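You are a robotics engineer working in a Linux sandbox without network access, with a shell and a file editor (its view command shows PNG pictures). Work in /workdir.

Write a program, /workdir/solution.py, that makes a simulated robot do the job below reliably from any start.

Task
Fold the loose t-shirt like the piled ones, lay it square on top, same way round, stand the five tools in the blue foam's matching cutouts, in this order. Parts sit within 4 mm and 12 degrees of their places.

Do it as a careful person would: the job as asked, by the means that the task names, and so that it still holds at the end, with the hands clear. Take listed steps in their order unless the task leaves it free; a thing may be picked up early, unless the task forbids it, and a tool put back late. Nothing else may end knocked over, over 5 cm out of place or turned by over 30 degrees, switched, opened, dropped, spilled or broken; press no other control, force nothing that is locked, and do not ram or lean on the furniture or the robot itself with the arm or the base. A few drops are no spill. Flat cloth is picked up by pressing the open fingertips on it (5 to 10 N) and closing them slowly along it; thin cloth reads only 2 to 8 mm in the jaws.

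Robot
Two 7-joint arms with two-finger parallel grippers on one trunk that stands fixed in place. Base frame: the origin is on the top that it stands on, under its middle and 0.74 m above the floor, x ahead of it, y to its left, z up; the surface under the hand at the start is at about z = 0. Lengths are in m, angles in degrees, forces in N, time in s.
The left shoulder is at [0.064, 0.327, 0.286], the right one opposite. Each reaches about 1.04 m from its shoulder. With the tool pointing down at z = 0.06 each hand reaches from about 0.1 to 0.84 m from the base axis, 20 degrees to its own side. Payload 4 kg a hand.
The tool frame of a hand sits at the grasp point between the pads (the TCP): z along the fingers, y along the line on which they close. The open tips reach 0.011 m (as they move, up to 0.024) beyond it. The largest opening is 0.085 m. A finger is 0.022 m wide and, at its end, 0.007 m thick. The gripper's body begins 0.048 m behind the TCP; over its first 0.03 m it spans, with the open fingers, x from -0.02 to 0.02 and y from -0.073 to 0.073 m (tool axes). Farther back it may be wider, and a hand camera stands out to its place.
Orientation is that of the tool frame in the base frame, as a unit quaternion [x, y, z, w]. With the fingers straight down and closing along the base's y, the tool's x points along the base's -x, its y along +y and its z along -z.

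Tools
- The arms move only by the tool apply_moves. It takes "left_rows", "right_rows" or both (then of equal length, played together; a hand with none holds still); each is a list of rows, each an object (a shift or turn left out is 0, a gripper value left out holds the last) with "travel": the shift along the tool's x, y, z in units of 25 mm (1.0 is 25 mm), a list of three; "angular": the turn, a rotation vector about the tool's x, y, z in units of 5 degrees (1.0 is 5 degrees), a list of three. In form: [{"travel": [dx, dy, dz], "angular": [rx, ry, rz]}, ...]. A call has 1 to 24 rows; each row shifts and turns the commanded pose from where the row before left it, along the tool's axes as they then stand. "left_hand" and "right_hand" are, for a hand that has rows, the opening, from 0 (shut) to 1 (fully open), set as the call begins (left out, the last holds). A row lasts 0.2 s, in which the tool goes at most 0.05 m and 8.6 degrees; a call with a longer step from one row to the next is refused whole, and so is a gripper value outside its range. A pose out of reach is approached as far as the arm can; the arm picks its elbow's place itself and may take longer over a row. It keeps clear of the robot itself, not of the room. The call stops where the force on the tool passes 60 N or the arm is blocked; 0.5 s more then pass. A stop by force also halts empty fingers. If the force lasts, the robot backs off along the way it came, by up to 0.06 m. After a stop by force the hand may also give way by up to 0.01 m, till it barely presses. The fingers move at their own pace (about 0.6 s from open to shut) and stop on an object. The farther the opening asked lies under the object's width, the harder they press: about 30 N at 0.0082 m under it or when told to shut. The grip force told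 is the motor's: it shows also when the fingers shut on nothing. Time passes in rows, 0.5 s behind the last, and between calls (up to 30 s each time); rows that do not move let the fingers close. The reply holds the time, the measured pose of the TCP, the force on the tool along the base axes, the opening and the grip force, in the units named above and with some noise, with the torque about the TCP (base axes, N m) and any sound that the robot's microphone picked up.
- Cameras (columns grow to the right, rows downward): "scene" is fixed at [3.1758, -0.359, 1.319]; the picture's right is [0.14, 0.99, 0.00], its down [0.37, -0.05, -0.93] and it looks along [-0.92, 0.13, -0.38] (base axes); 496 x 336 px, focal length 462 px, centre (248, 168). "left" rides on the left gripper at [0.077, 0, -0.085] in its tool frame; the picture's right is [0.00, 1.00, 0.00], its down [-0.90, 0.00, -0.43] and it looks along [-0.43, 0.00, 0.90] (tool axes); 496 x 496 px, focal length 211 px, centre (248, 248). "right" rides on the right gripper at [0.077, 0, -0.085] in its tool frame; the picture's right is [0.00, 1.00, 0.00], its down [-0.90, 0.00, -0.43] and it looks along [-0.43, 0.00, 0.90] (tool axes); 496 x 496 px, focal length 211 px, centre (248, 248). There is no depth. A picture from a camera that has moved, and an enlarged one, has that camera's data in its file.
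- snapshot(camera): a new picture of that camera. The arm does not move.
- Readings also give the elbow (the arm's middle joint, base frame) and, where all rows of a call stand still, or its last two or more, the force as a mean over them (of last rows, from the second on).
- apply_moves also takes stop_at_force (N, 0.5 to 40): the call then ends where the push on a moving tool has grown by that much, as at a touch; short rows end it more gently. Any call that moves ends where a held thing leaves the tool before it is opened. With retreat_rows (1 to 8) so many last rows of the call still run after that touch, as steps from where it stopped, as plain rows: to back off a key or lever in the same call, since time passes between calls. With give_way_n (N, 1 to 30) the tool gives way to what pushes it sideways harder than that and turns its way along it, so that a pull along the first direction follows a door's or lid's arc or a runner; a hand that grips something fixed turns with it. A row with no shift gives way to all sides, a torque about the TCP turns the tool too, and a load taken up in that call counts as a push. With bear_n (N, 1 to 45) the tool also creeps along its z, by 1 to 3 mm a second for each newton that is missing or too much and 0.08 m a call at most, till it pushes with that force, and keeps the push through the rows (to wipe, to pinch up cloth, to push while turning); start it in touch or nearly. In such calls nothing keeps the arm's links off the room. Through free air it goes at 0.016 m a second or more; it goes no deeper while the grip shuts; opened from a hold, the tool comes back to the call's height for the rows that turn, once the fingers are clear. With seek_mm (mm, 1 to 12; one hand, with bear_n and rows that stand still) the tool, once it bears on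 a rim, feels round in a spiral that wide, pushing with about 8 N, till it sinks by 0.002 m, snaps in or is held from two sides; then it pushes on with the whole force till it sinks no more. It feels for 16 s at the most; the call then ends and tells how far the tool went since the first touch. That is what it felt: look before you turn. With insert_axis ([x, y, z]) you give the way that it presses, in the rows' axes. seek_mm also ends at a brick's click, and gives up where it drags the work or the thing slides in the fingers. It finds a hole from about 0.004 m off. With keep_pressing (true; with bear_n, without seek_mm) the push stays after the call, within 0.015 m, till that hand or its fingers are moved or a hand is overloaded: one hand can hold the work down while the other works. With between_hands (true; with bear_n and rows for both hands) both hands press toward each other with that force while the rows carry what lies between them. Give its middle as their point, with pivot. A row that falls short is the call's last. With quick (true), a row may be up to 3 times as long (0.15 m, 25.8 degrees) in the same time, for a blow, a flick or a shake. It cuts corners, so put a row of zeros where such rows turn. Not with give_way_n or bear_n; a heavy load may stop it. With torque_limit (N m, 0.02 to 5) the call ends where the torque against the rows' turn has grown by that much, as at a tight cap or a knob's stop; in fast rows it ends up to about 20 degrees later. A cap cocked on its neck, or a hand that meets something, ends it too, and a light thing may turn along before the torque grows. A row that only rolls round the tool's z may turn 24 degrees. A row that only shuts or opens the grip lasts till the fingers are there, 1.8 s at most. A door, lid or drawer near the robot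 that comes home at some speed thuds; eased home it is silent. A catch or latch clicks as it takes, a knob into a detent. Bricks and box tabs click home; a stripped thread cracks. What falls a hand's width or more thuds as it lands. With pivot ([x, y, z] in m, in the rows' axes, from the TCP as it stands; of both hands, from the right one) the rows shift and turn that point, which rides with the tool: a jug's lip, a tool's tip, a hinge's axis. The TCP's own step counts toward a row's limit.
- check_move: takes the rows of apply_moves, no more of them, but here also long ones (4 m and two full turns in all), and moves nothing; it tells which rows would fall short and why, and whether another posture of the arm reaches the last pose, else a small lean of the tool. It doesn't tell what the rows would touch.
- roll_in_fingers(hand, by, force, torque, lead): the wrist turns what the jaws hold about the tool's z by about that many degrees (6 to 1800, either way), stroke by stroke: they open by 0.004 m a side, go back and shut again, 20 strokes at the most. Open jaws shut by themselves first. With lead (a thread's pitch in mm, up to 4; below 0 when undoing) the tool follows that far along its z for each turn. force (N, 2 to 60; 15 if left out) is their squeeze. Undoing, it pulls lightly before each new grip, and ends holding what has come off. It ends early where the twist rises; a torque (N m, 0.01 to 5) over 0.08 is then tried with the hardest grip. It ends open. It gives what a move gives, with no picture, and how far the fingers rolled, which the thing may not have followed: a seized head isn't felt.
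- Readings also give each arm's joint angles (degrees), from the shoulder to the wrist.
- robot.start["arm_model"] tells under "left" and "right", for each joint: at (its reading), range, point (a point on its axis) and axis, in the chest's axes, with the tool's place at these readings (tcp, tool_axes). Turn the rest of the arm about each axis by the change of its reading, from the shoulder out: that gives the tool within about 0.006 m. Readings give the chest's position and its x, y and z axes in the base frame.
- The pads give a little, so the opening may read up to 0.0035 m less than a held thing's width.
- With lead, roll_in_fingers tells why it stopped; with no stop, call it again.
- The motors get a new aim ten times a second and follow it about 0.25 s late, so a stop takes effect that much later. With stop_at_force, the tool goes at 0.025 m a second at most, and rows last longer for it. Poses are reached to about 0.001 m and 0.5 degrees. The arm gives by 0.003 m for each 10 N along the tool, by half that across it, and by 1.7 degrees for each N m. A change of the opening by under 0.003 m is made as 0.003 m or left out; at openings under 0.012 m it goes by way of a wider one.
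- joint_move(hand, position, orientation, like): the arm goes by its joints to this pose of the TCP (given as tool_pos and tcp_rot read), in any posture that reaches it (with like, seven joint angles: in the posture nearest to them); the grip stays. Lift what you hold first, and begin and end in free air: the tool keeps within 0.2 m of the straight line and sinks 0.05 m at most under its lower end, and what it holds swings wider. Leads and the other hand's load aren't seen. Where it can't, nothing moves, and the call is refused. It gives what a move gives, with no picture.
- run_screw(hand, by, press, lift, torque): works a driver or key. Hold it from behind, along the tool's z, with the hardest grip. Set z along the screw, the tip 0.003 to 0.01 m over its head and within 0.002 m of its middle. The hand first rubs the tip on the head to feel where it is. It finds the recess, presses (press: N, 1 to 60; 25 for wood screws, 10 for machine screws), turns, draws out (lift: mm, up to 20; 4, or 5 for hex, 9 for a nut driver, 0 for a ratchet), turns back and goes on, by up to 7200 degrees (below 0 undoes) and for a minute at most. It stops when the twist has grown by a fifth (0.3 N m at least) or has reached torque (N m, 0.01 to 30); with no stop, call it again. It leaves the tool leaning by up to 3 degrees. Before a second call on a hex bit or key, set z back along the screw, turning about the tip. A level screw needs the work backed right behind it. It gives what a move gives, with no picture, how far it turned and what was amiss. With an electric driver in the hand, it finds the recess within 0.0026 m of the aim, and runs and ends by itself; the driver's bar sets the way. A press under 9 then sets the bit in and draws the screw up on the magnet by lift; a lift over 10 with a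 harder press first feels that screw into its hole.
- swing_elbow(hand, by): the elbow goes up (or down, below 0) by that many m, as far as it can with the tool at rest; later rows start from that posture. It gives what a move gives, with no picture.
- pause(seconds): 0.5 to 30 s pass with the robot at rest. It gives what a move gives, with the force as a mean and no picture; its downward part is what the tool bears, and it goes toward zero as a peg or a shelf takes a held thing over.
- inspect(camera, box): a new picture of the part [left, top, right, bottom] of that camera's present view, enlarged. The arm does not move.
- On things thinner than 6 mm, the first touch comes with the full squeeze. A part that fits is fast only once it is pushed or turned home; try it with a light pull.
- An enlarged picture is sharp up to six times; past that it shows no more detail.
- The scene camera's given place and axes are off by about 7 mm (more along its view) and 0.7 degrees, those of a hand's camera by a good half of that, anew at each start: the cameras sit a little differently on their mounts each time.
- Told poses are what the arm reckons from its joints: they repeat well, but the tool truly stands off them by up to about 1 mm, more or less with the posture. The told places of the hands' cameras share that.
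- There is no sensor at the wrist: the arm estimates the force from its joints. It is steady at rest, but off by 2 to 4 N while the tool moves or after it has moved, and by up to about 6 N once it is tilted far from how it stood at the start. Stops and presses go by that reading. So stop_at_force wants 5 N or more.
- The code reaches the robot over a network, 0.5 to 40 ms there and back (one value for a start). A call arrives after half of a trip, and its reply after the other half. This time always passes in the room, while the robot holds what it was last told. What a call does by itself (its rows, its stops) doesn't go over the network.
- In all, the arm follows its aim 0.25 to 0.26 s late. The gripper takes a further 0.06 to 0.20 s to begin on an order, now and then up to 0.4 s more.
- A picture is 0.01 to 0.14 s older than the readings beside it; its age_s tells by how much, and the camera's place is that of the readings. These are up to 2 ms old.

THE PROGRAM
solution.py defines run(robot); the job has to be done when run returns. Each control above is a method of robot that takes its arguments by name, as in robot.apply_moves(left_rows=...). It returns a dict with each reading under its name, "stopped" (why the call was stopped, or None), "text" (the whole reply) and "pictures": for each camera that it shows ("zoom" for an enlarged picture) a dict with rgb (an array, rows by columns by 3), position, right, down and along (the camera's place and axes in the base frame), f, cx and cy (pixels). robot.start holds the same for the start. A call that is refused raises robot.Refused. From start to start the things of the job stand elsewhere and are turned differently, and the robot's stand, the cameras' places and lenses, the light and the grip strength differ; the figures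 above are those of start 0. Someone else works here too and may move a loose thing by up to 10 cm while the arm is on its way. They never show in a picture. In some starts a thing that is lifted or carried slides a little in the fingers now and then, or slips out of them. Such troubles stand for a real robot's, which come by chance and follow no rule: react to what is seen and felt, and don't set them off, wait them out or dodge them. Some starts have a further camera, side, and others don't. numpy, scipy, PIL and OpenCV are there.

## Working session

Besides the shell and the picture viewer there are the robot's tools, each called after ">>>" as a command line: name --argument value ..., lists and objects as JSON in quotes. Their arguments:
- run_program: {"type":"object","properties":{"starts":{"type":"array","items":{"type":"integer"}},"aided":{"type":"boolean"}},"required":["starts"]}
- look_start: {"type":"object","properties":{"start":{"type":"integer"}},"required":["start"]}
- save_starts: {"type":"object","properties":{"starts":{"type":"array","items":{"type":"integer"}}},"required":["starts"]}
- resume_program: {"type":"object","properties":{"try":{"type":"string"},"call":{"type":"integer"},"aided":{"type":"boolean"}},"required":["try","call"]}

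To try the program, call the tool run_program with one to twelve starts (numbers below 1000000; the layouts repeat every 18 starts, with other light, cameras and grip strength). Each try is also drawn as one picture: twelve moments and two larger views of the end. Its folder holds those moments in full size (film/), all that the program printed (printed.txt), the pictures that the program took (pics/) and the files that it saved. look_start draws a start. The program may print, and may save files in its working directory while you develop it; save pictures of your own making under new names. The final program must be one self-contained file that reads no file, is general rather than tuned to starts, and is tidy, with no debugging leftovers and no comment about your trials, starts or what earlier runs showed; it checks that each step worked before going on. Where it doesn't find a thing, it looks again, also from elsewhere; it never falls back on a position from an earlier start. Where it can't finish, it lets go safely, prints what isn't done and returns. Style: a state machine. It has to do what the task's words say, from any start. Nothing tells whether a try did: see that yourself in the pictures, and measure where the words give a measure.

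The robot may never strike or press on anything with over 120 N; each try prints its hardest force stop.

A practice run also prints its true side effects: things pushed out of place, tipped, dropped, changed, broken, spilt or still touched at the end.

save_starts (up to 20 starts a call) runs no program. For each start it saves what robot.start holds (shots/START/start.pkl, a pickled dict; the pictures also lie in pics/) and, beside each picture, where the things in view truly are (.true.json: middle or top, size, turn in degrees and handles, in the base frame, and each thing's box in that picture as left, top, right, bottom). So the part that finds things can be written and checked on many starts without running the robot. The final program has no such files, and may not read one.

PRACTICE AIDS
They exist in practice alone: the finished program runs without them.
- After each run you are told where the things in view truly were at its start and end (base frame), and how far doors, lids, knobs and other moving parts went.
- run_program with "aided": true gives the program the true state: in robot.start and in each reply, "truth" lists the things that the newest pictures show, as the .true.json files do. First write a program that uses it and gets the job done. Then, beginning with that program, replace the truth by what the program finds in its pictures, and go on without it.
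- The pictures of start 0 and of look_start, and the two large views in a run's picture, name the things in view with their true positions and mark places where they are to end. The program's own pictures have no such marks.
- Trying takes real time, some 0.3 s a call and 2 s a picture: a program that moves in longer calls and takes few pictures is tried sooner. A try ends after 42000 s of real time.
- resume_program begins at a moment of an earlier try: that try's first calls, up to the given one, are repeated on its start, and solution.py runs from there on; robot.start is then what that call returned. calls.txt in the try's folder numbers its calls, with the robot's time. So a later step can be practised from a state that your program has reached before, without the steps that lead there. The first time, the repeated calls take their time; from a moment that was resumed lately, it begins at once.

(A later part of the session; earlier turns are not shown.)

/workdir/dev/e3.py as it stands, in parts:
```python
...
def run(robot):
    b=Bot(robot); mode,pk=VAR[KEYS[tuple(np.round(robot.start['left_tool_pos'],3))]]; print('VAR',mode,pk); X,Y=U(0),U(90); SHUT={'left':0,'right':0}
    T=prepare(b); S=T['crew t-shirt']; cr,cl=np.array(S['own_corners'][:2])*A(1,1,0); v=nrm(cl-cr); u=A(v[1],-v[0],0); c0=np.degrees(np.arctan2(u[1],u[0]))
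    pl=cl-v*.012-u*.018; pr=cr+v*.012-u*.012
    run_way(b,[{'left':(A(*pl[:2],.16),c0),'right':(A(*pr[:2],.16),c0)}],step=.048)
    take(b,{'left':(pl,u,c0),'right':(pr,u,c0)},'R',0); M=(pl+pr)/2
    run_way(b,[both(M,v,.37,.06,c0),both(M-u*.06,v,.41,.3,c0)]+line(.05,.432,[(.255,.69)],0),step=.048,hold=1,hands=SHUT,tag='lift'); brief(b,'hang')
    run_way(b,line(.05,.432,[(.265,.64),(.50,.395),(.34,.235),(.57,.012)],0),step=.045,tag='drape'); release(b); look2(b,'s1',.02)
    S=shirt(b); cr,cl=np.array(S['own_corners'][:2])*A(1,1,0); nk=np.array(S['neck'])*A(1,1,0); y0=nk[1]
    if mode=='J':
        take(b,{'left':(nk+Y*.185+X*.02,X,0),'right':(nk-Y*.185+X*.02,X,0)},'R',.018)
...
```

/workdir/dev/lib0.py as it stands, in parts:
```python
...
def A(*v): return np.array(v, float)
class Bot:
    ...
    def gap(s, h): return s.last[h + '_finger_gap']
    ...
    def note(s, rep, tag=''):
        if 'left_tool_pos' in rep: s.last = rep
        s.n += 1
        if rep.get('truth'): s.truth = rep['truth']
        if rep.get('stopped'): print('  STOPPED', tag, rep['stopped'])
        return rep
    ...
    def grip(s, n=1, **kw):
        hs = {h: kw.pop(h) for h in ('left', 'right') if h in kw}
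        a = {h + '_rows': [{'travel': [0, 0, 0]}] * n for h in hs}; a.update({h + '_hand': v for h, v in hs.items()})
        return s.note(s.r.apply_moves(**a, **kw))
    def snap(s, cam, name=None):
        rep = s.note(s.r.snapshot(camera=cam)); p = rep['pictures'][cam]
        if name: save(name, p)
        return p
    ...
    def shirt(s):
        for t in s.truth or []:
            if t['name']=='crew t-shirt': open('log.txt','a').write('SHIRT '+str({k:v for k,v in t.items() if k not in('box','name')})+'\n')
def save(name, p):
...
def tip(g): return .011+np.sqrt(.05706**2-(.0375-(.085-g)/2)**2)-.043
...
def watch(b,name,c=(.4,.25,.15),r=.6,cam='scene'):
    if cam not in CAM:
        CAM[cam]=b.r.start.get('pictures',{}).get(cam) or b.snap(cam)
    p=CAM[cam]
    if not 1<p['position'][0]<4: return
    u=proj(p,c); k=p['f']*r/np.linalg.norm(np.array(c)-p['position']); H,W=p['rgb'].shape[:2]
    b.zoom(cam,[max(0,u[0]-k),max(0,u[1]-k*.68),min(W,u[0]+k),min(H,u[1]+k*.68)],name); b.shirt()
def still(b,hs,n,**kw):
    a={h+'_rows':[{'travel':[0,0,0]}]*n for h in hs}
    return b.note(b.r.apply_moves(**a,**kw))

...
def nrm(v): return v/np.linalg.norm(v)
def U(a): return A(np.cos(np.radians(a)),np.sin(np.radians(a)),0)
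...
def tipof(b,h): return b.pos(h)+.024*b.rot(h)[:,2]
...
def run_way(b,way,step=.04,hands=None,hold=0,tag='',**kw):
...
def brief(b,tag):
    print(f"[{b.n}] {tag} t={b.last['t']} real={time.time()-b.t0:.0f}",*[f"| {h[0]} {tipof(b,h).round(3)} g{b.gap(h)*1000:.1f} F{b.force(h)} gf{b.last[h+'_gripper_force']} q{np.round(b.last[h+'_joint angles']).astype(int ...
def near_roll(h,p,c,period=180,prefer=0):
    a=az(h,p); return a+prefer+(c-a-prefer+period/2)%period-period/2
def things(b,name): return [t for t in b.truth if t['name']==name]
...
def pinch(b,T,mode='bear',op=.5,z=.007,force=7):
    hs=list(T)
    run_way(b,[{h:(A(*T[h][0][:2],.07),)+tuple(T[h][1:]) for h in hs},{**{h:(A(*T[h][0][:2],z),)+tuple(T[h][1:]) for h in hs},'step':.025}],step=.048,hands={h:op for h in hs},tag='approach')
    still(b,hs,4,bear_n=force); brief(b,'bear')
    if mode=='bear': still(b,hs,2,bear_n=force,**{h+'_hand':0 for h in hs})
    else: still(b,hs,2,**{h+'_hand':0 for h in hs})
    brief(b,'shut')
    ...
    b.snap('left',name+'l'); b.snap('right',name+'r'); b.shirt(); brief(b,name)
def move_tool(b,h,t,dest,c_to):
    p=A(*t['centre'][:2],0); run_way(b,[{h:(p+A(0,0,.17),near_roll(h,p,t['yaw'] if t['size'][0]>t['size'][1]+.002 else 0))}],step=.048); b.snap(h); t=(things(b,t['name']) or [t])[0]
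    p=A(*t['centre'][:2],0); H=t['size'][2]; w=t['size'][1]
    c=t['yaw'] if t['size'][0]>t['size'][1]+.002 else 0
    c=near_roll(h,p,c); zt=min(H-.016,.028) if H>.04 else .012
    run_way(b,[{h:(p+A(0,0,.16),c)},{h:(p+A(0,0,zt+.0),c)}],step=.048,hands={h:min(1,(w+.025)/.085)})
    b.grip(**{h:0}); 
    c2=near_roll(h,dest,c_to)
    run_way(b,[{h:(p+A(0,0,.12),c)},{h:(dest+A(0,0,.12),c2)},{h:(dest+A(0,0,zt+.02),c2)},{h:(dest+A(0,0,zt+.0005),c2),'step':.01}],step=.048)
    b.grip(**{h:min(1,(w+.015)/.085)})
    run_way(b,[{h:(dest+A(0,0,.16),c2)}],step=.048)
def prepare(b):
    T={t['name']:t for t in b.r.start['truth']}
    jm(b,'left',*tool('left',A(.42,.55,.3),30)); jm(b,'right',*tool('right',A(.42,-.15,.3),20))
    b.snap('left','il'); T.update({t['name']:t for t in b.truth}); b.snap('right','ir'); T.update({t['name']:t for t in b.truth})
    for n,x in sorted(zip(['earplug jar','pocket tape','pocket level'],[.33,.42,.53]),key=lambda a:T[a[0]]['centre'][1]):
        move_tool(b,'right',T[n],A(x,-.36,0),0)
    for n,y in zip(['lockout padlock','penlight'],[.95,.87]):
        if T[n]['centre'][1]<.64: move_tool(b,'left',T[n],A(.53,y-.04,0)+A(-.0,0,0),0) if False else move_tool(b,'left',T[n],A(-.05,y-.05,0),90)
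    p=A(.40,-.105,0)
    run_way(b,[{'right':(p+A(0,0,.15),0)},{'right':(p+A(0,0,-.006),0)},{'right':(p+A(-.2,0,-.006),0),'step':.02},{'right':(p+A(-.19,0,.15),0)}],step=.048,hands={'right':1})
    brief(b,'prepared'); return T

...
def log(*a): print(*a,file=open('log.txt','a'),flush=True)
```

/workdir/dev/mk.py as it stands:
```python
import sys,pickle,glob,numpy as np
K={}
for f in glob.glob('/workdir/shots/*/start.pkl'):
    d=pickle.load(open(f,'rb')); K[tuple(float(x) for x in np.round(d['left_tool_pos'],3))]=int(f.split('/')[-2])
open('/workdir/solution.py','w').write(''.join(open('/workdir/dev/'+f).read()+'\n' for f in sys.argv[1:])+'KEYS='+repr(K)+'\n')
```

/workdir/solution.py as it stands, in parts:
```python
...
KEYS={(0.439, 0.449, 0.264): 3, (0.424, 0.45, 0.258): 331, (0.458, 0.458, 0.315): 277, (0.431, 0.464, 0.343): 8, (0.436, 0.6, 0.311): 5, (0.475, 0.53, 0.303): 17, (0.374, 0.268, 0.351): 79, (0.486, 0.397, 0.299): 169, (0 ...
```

View /workdir/v/a.png

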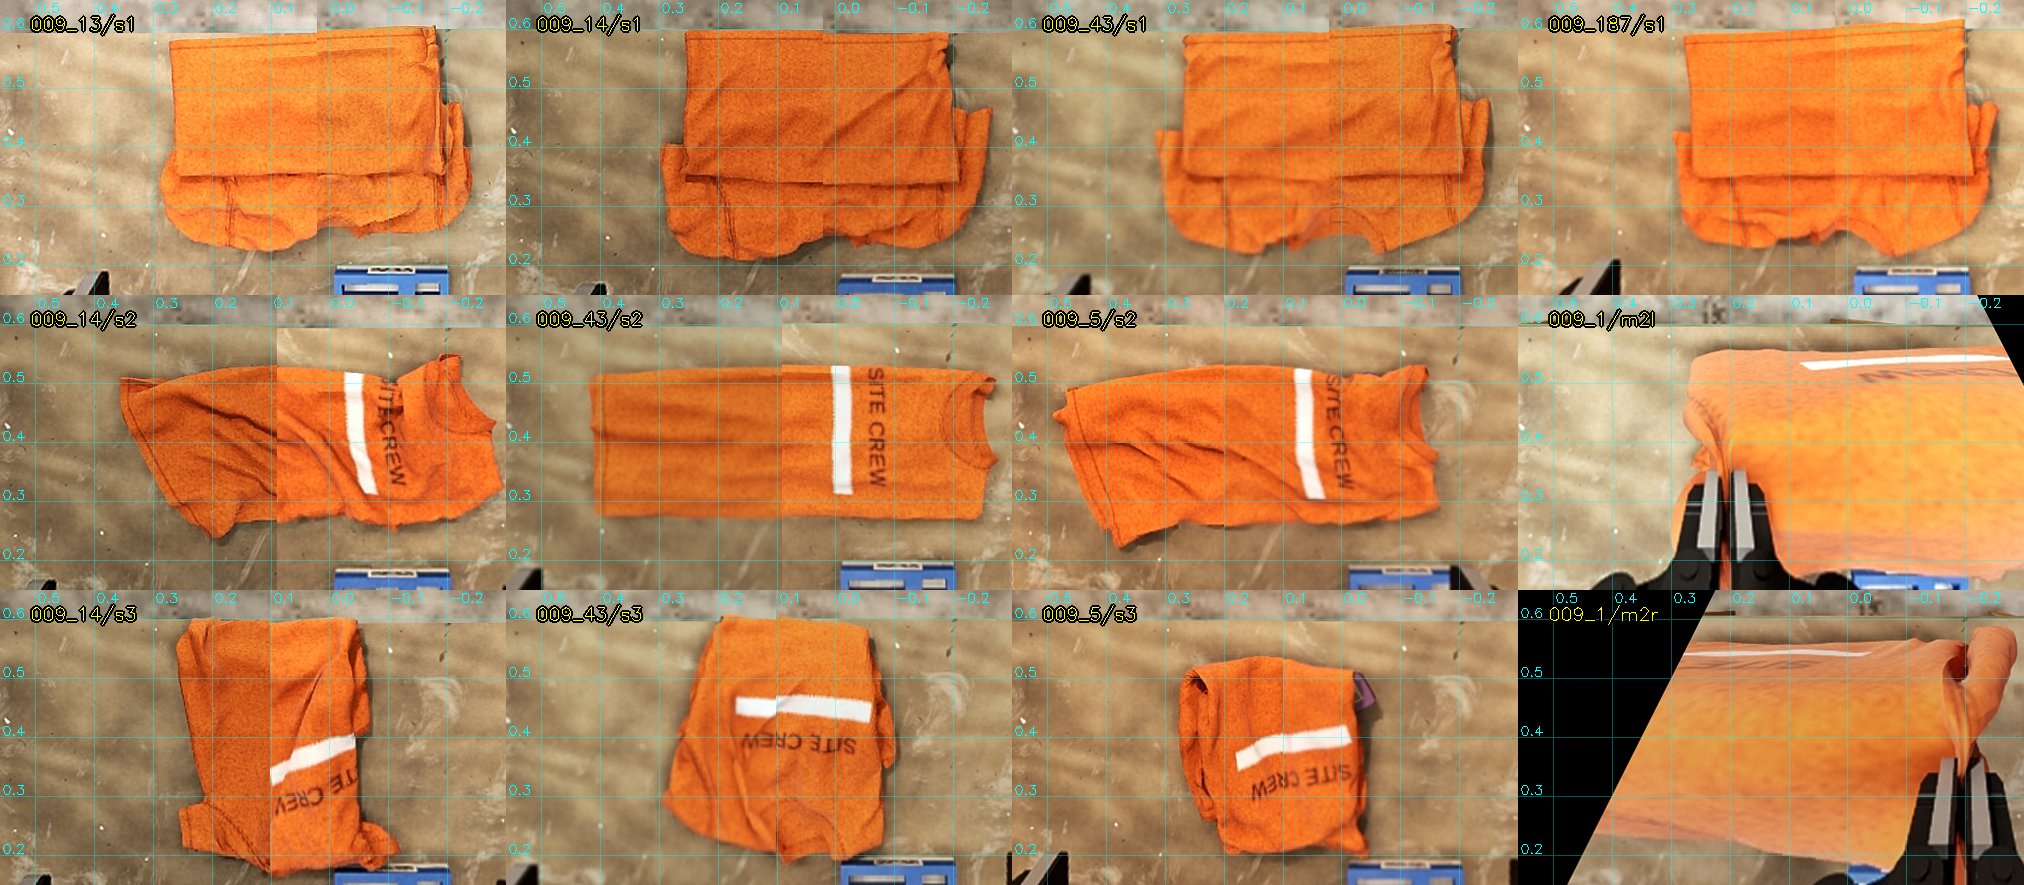

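View /workdir/v/b.png

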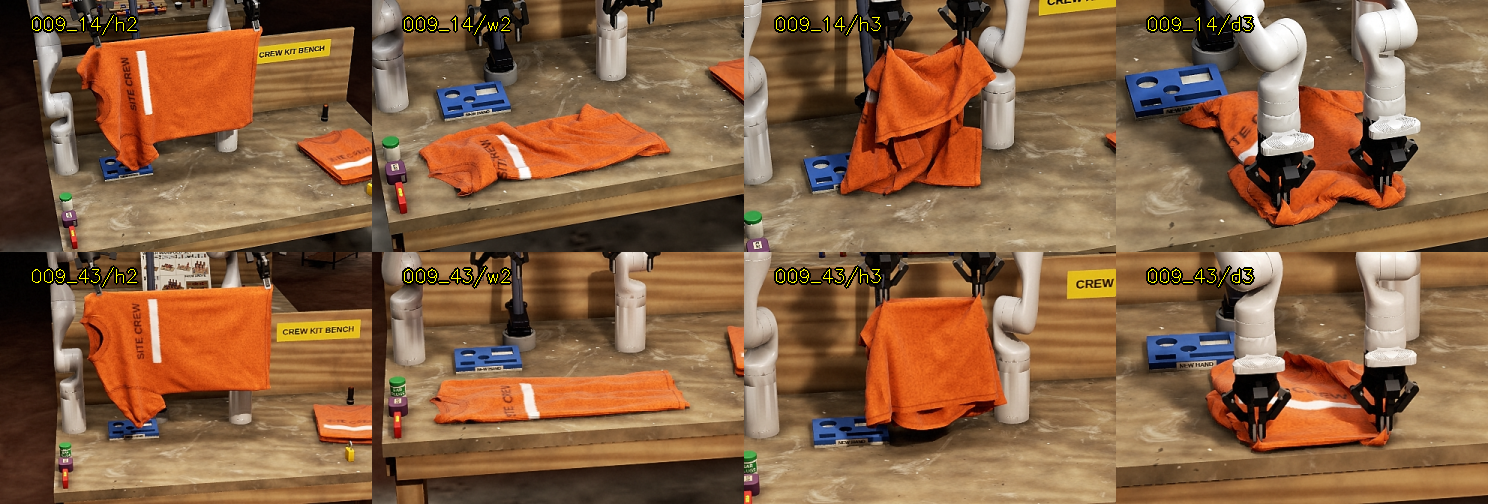

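```bash
cd /workdir; python3 - <<'E'
s=open('dev/lib0.py').read()
a=s.index("def move_tool"); e=s.index("def prepare")
s=s[:a]+'''def move_tool(b,h,t,dest,c_to):
    for k in range(4):
        p=A(*t['centre'][:2],0); cc=lambda t,p: near_roll(h,p,t['yaw'] if t['size'][0]>t['size'][1]+.002 else 0)
        if np.linalg.norm(p-dest)<.02 or t.get('tilt',0)>30: return
        run_way(b,[{h:(A(*tipof(b,h)[:2],.17),None)},{h:(p+A(0,0,.17),cc(t,p))}],step=.048); b.snap(h); t=(things(b,t['name']) or [t])[0]
        p=A(*t['centre'][:2],0); H=t['size'][2]; w=t['size'][1]; c=cc(t,p); zt=min(H-.016,.028) if H>.04 else .012
        run_way(b,[{h:(p+A(0,0,.16),c)},{h:(p+A(0,0,zt),c)}],step=.048,hands={h:min(1,(w+.025)/.085)}); b.grip(**{h:0})
        if b.gap(h)>w-.012:
            c2=near_roll(h,dest,c_to)
            r=run_way(b,[{h:(p+A(0,0,.115),c)},{h:(dest+A(0,0,.115),c2)},{h:(dest+A(0,0,zt+.02),c2)},{h:(dest+A(0,0,zt+.0005),c2),'step':.01}],step=.048)
        b.grip(**{h:min(1,(w+.015)/.085)})
        run_way(b,[{h:(A(*tipof(b,h)[:2],.17),None)}],step=.048); b.snap(h); t=(things(b,t['name']) or [t])[0]
'''+s[e:]
open('dev/lib0.py','w').write(s)
E
cat > dev/e4.py <<'E'
HS=('left','right')
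def both(C,v,w,z,c):
    c=c if isinstance(c,tuple) else (c,c)
    return {'left':(C+v*w/2+A(0,0,z),c[0]),'right':(C-v*w/2+A(0,0,z),c[1])}
def take(b,T,op=.042,F=7,stages=(0,)):
    z=.008-(.024-tip(op))
    run_way(b,[{h:(T[h][0]+A(0,0,.06),)+T[h][1:] for h in T},{**{h:(T[h][0]+A(0,0,z),)+T[h][1:] for h in T},'step':.025}],step=.048,hands={h:min(1,op/.085) for h in T},tag='approach')
    still(b,T,5,bear_n=F); brief(b,'bear')
    for g in stages: still(b,T,1,bear_n=F,**{h+'_hand':g/.085 for h in T}); brief(b,f'shut {g}')
    return {h:tipof(b,h)*A(1,1,0) for h in T}
def look2(b,name,y=.1,x=.45,rise=True):
    up=[{h:(tipof(b,h)+A(0,0,.09),None) for h in HS}] if rise else []
    run_way(b,up+[{'left':(A(x,y+.16,.36),0),'right':(A(x,y-.16,.36),0)}],step=.048,tag='survey')
    P=b.snap('left',name+'l'),b.snap('right',name+'r'); b.shirt(); brief(b,name); watch(b,'w'+name[1:],(.4,y,.05),.42); return P
def line(C,w,pts,c): return [both(A(x,C,0),U(90),w,z,c) for x,z in pts]
TWO=(.009,0); ONE=(0,)
VAR={0:(0,.06,10,0,ONE),1:(0,.06,20,0,TWO),3:(0,.085,10,0,TWO),4:(.01,.06,10,12,TWO),7:(0,.042,15,0,(.014,0)),13:(.012,.06,10,20,ONE),14:(0,.06,10,0,(.045,.03,.018,.008,0)),43:(0,.07,30,0,TWO)}
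def run(robot):
    b=Bot(robot); V=VAR[KEYS[tuple(np.round(robot.start['left_tool_pos'],3))]]; prot,op,F,tilt,stg=V; st2=stg[-2:]; print('VAR',V); X,Y=U(0),U(90)
    T=prepare(b); S=T['crew t-shirt']; cr,cl=np.array(S['own_corners'][:2])*A(1,1,0); v=nrm(cl-cr); u=A(v[1],-v[0],0); c0=np.degrees(np.arctan2(u[1],u[0]))
    pl=cl-v*.012-u*.018; pr=cr+v*.012-u*.012
    run_way(b,[{'left':(A(*pl[:2],.16),c0),'right':(A(*pr[:2],.16),c0)}],step=.048)
    take(b,{'left':(pl,c0),'right':(pr,c0)},stages=st2); M=(pl+pr)/2
    run_way(b,[both(M,v,.37,.06,c0),both(A(.53,.17,0),Y,.41,.3,0)]+line(.06,.432,[(.6,.5),(.68,.58)],0),step=.048,hold=3,tag='lift'); brief(b,'hang'); watch(b,'h1',(.6,.05,.3),.7)
    run_way(b,line(.06,.432,[(.60,.52),(.30,.50),(.30,.385),(.43,.255),(.29,.11)],0),step=.045,tag='drape'); b.grip(left=1,right=1); P=look2(b,'s1',.02,.56,False)
    y0=shirt(b)['neck'][1]; xl=span_x(P[0],y0+.175)[1]; xr=span_x(P[1],y0-.175)[1]; log('shoulders',y0,xl,xr); c=(-180,180)
    run_way(b,[{'left':(A(xl,y0+.175,.2),c[0]),'right':(A(xr,y0-.175,.2),c[1])}],step=.048)
    G=take(b,{'left':(A(xl-.018,y0+.175,0),c[0]),'right':(A(xr-.018,y0-.175,0),c[1])},stages=st2); w=np.linalg.norm(G['left']-G['right'])+.02
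    run_way(b,[both(A(.46,y0,0),Y,w,.15,c)]+line(0,w,[(.25,.42),(.23,.5),(.23,.66)],c),step=.048,hold=1); brief(b,'hang2'); watch(b,'h2',(.35,0,.35),.7)
    run_way(b,line(0,w,[(.30,.60),(.49,.49),(.59,.29),(.41,.15)],c),step=.045); b.snap('left','m2l'); b.snap('right','m2r'); b.shirt(); S=shirt(b); hx=np.mean([k[0] for k in S['own_corners'][:2]]); log('hem',hx)
    run_way(b,line(0,w,[(np.clip(hx+.026+prot,.24,.34),.012)],c),step=.04); b.grip(left=.5,right=.5); P=look2(b,'s2',0)
    ya=shirt(b)['neck'][1]+.135; x0,x1=span_x(P[0],ya); log('span',x0,x1)
    G=take(b,{'right':(A(x0+(.014 if tilt else .018),ya,0),0,X*tilt),'left':(A(x1-.018,ya,0),0)},op,F,stg); b.snap('left','p3l'); b.snap('right','p3r')
    M=(G['left']+G['right'])/2; w=np.linalg.norm(G['left']-G['right'])+.005
    run_way(b,[both(M,U(0),w,.1,0),both(M-Y*.02,U(45),w,.25,45),both(A(.3,.1,0),Y,w,.38,90)]+line(.1,w,[(.28,.56)],90),step=.045,hold=2,tag='lift3'); brief(b,'hang3'); watch(b,'h3',(.3,.1,.3),.5)
    run_way(b,line(.1,w,[(.32,.51),(.575,.27),(.305,.014)],90),step=.045); brief(b,'draped'); watch(b,'d3',(.4,.1,.05),.35)
    b.grip(left=.4,right=.4); look2(b,'s3',.1); run_way(b,[{'left':(A(.45,.4,.36),0)},{'right':(A(.47,.1,.3),0)}],step=.048); b.snap('right','top')
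def dry(f):
    global shirt,span_x
    shirt=lambda b: {'own_corners':[[.24,-.21,0],[.24,.27,0]],'neck':[.255,0,0]}
    span_x=lambda p,y:(.24,.575) if abs(y-.135)<1e-6 else (.275,.55)
E
python3 dev/mk.py lib0.py e4.py; rm -f /tmp/dry/log.txt; python3 dev/fake.py 13 2>&1 | cut -c1-250;  grep -v SHIRT /tmp/dry/log.txt | sed -E 's/ F\[[^]]*\]//g; s/ gf0//g' | cut -c1-220
```

```text
VAR (0.012, 0.06, 10, 20, (0,))
[145] prepared t=122.1 real=2 | l [0.552 0.534 0.17 ] g46.0 q[-24  36  -2  78   1  67  22] | r [ 0.21  -0.105  0.15 ] g85.0 q[ 64   6   9 128  -1  45 -54]
[148] bear t=127.4 real=2 | l [0.516 0.449 0.007] g42.0 q[-15  43  -1 101   1  36  12] | r [0.533 0.101 0.007] g42.0 q[ 44  60   4  59  -4  61 -38]
[149] shut 0 t=128.1 real=2 | l [0.516 0.449 0.007] g4.0 q[-15  43  -1 101   1  36  12] | r [0.533 0.101 0.007] g4.0 q[ 44  60   4  59  -4  61 -38]
[150] hang t=132.6 real=2 | l [0.68  0.276 0.58 ] g4.0 q[ 4 25 -1 28  1 92 -5] | r [ 0.68  -0.156  0.58 ] g4.0 q[ 16  27   2  28  -2  89 -15]
[156] s1 t=140.5 real=2 | l [0.56 0.18 0.36] g85.0 q[ 16  30  -1  52   1  98 -17] | r [ 0.56 -0.14  0.36] g85.0 q[ 22  32   3  48  -1 100 -20]
shoulders 0 0.55 0.55
[160] bear t=149.0 real=2 | l [0.532 0.175 0.007] g42.0 q[ 11  46 -12  95  13  40 151] | r [ 0.532 -0.175  0.007] g42.0 q[ 11  46 -11  95  13  40 151]
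[161] shut 0 t=149.7 real=2 | l [0.532 0.175 0.007] g4.0 q[ 11  46 -12  95  13  40 151] | r [ 0.532 -0.175  0.007] g4.0 q[ 11  46 -11  95  12  40 152]
[162] hang2 t=154.2 real=2 | l [0.23  0.185 0.66 ] g4.0 q[ 21 -23  -1  60 -12 107 150] | r [ 0.23  -0.185  0.66 ] g4.0 q[ 22 -23  -1  60 -12 107 150]
hem 0.24
[172] s2 t=166.9 real=3 | l [0.45 0.16 0.36] g42.5 q[ 34  15  14  75  -4  90 -20] | r [ 0.45 -0.16  0.36] g42.5 q[ 34  15  14  75  -4  90 -20]
span 0.24 0.575
[175] bear t=171.5 real=3 | l [0.557 0.135 0.003] g60.0 q[ 24  49   5  88  -5  44 -17] | r [0.254 0.135 0.003] g60.0 q[  85   46    8  102   27   32 -102]
[176] shut 0 t=172.2 real=3 | l [0.557 0.135 0.003] g4.0 q[ 24  49   5  88  -5  44 -17] | r [0.254 0.135 0.003] g4.0 q[  85   46    8  102   27   32 -103]
[179] hang3 t=177.1 real=3 | l [0.28  0.254 0.56 ] g4.0 q[  29  -19    4   72    4  106 -113] | r [ 0.28  -0.054  0.56 ] g4.0 q[ 38  -1 -12  58   0 106  39]
[181] draped t=181.4 real=3 | l [0.305 0.254 0.014] g4.0 q[  20   29    4  138   -6   16 -101] | r [ 0.305 -0.054  0.014] g4.0 q[ 47  34  -2 121   2  25  39]
[186] s3 t=185.4 real=3 | l [0.45 0.26 0.36] g34.0 q[ 10  11   0  80   0  89 -10] | r [ 0.45 -0.06  0.36] g34.0 q[ 43  22  15  65  -6  94 -30]
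```

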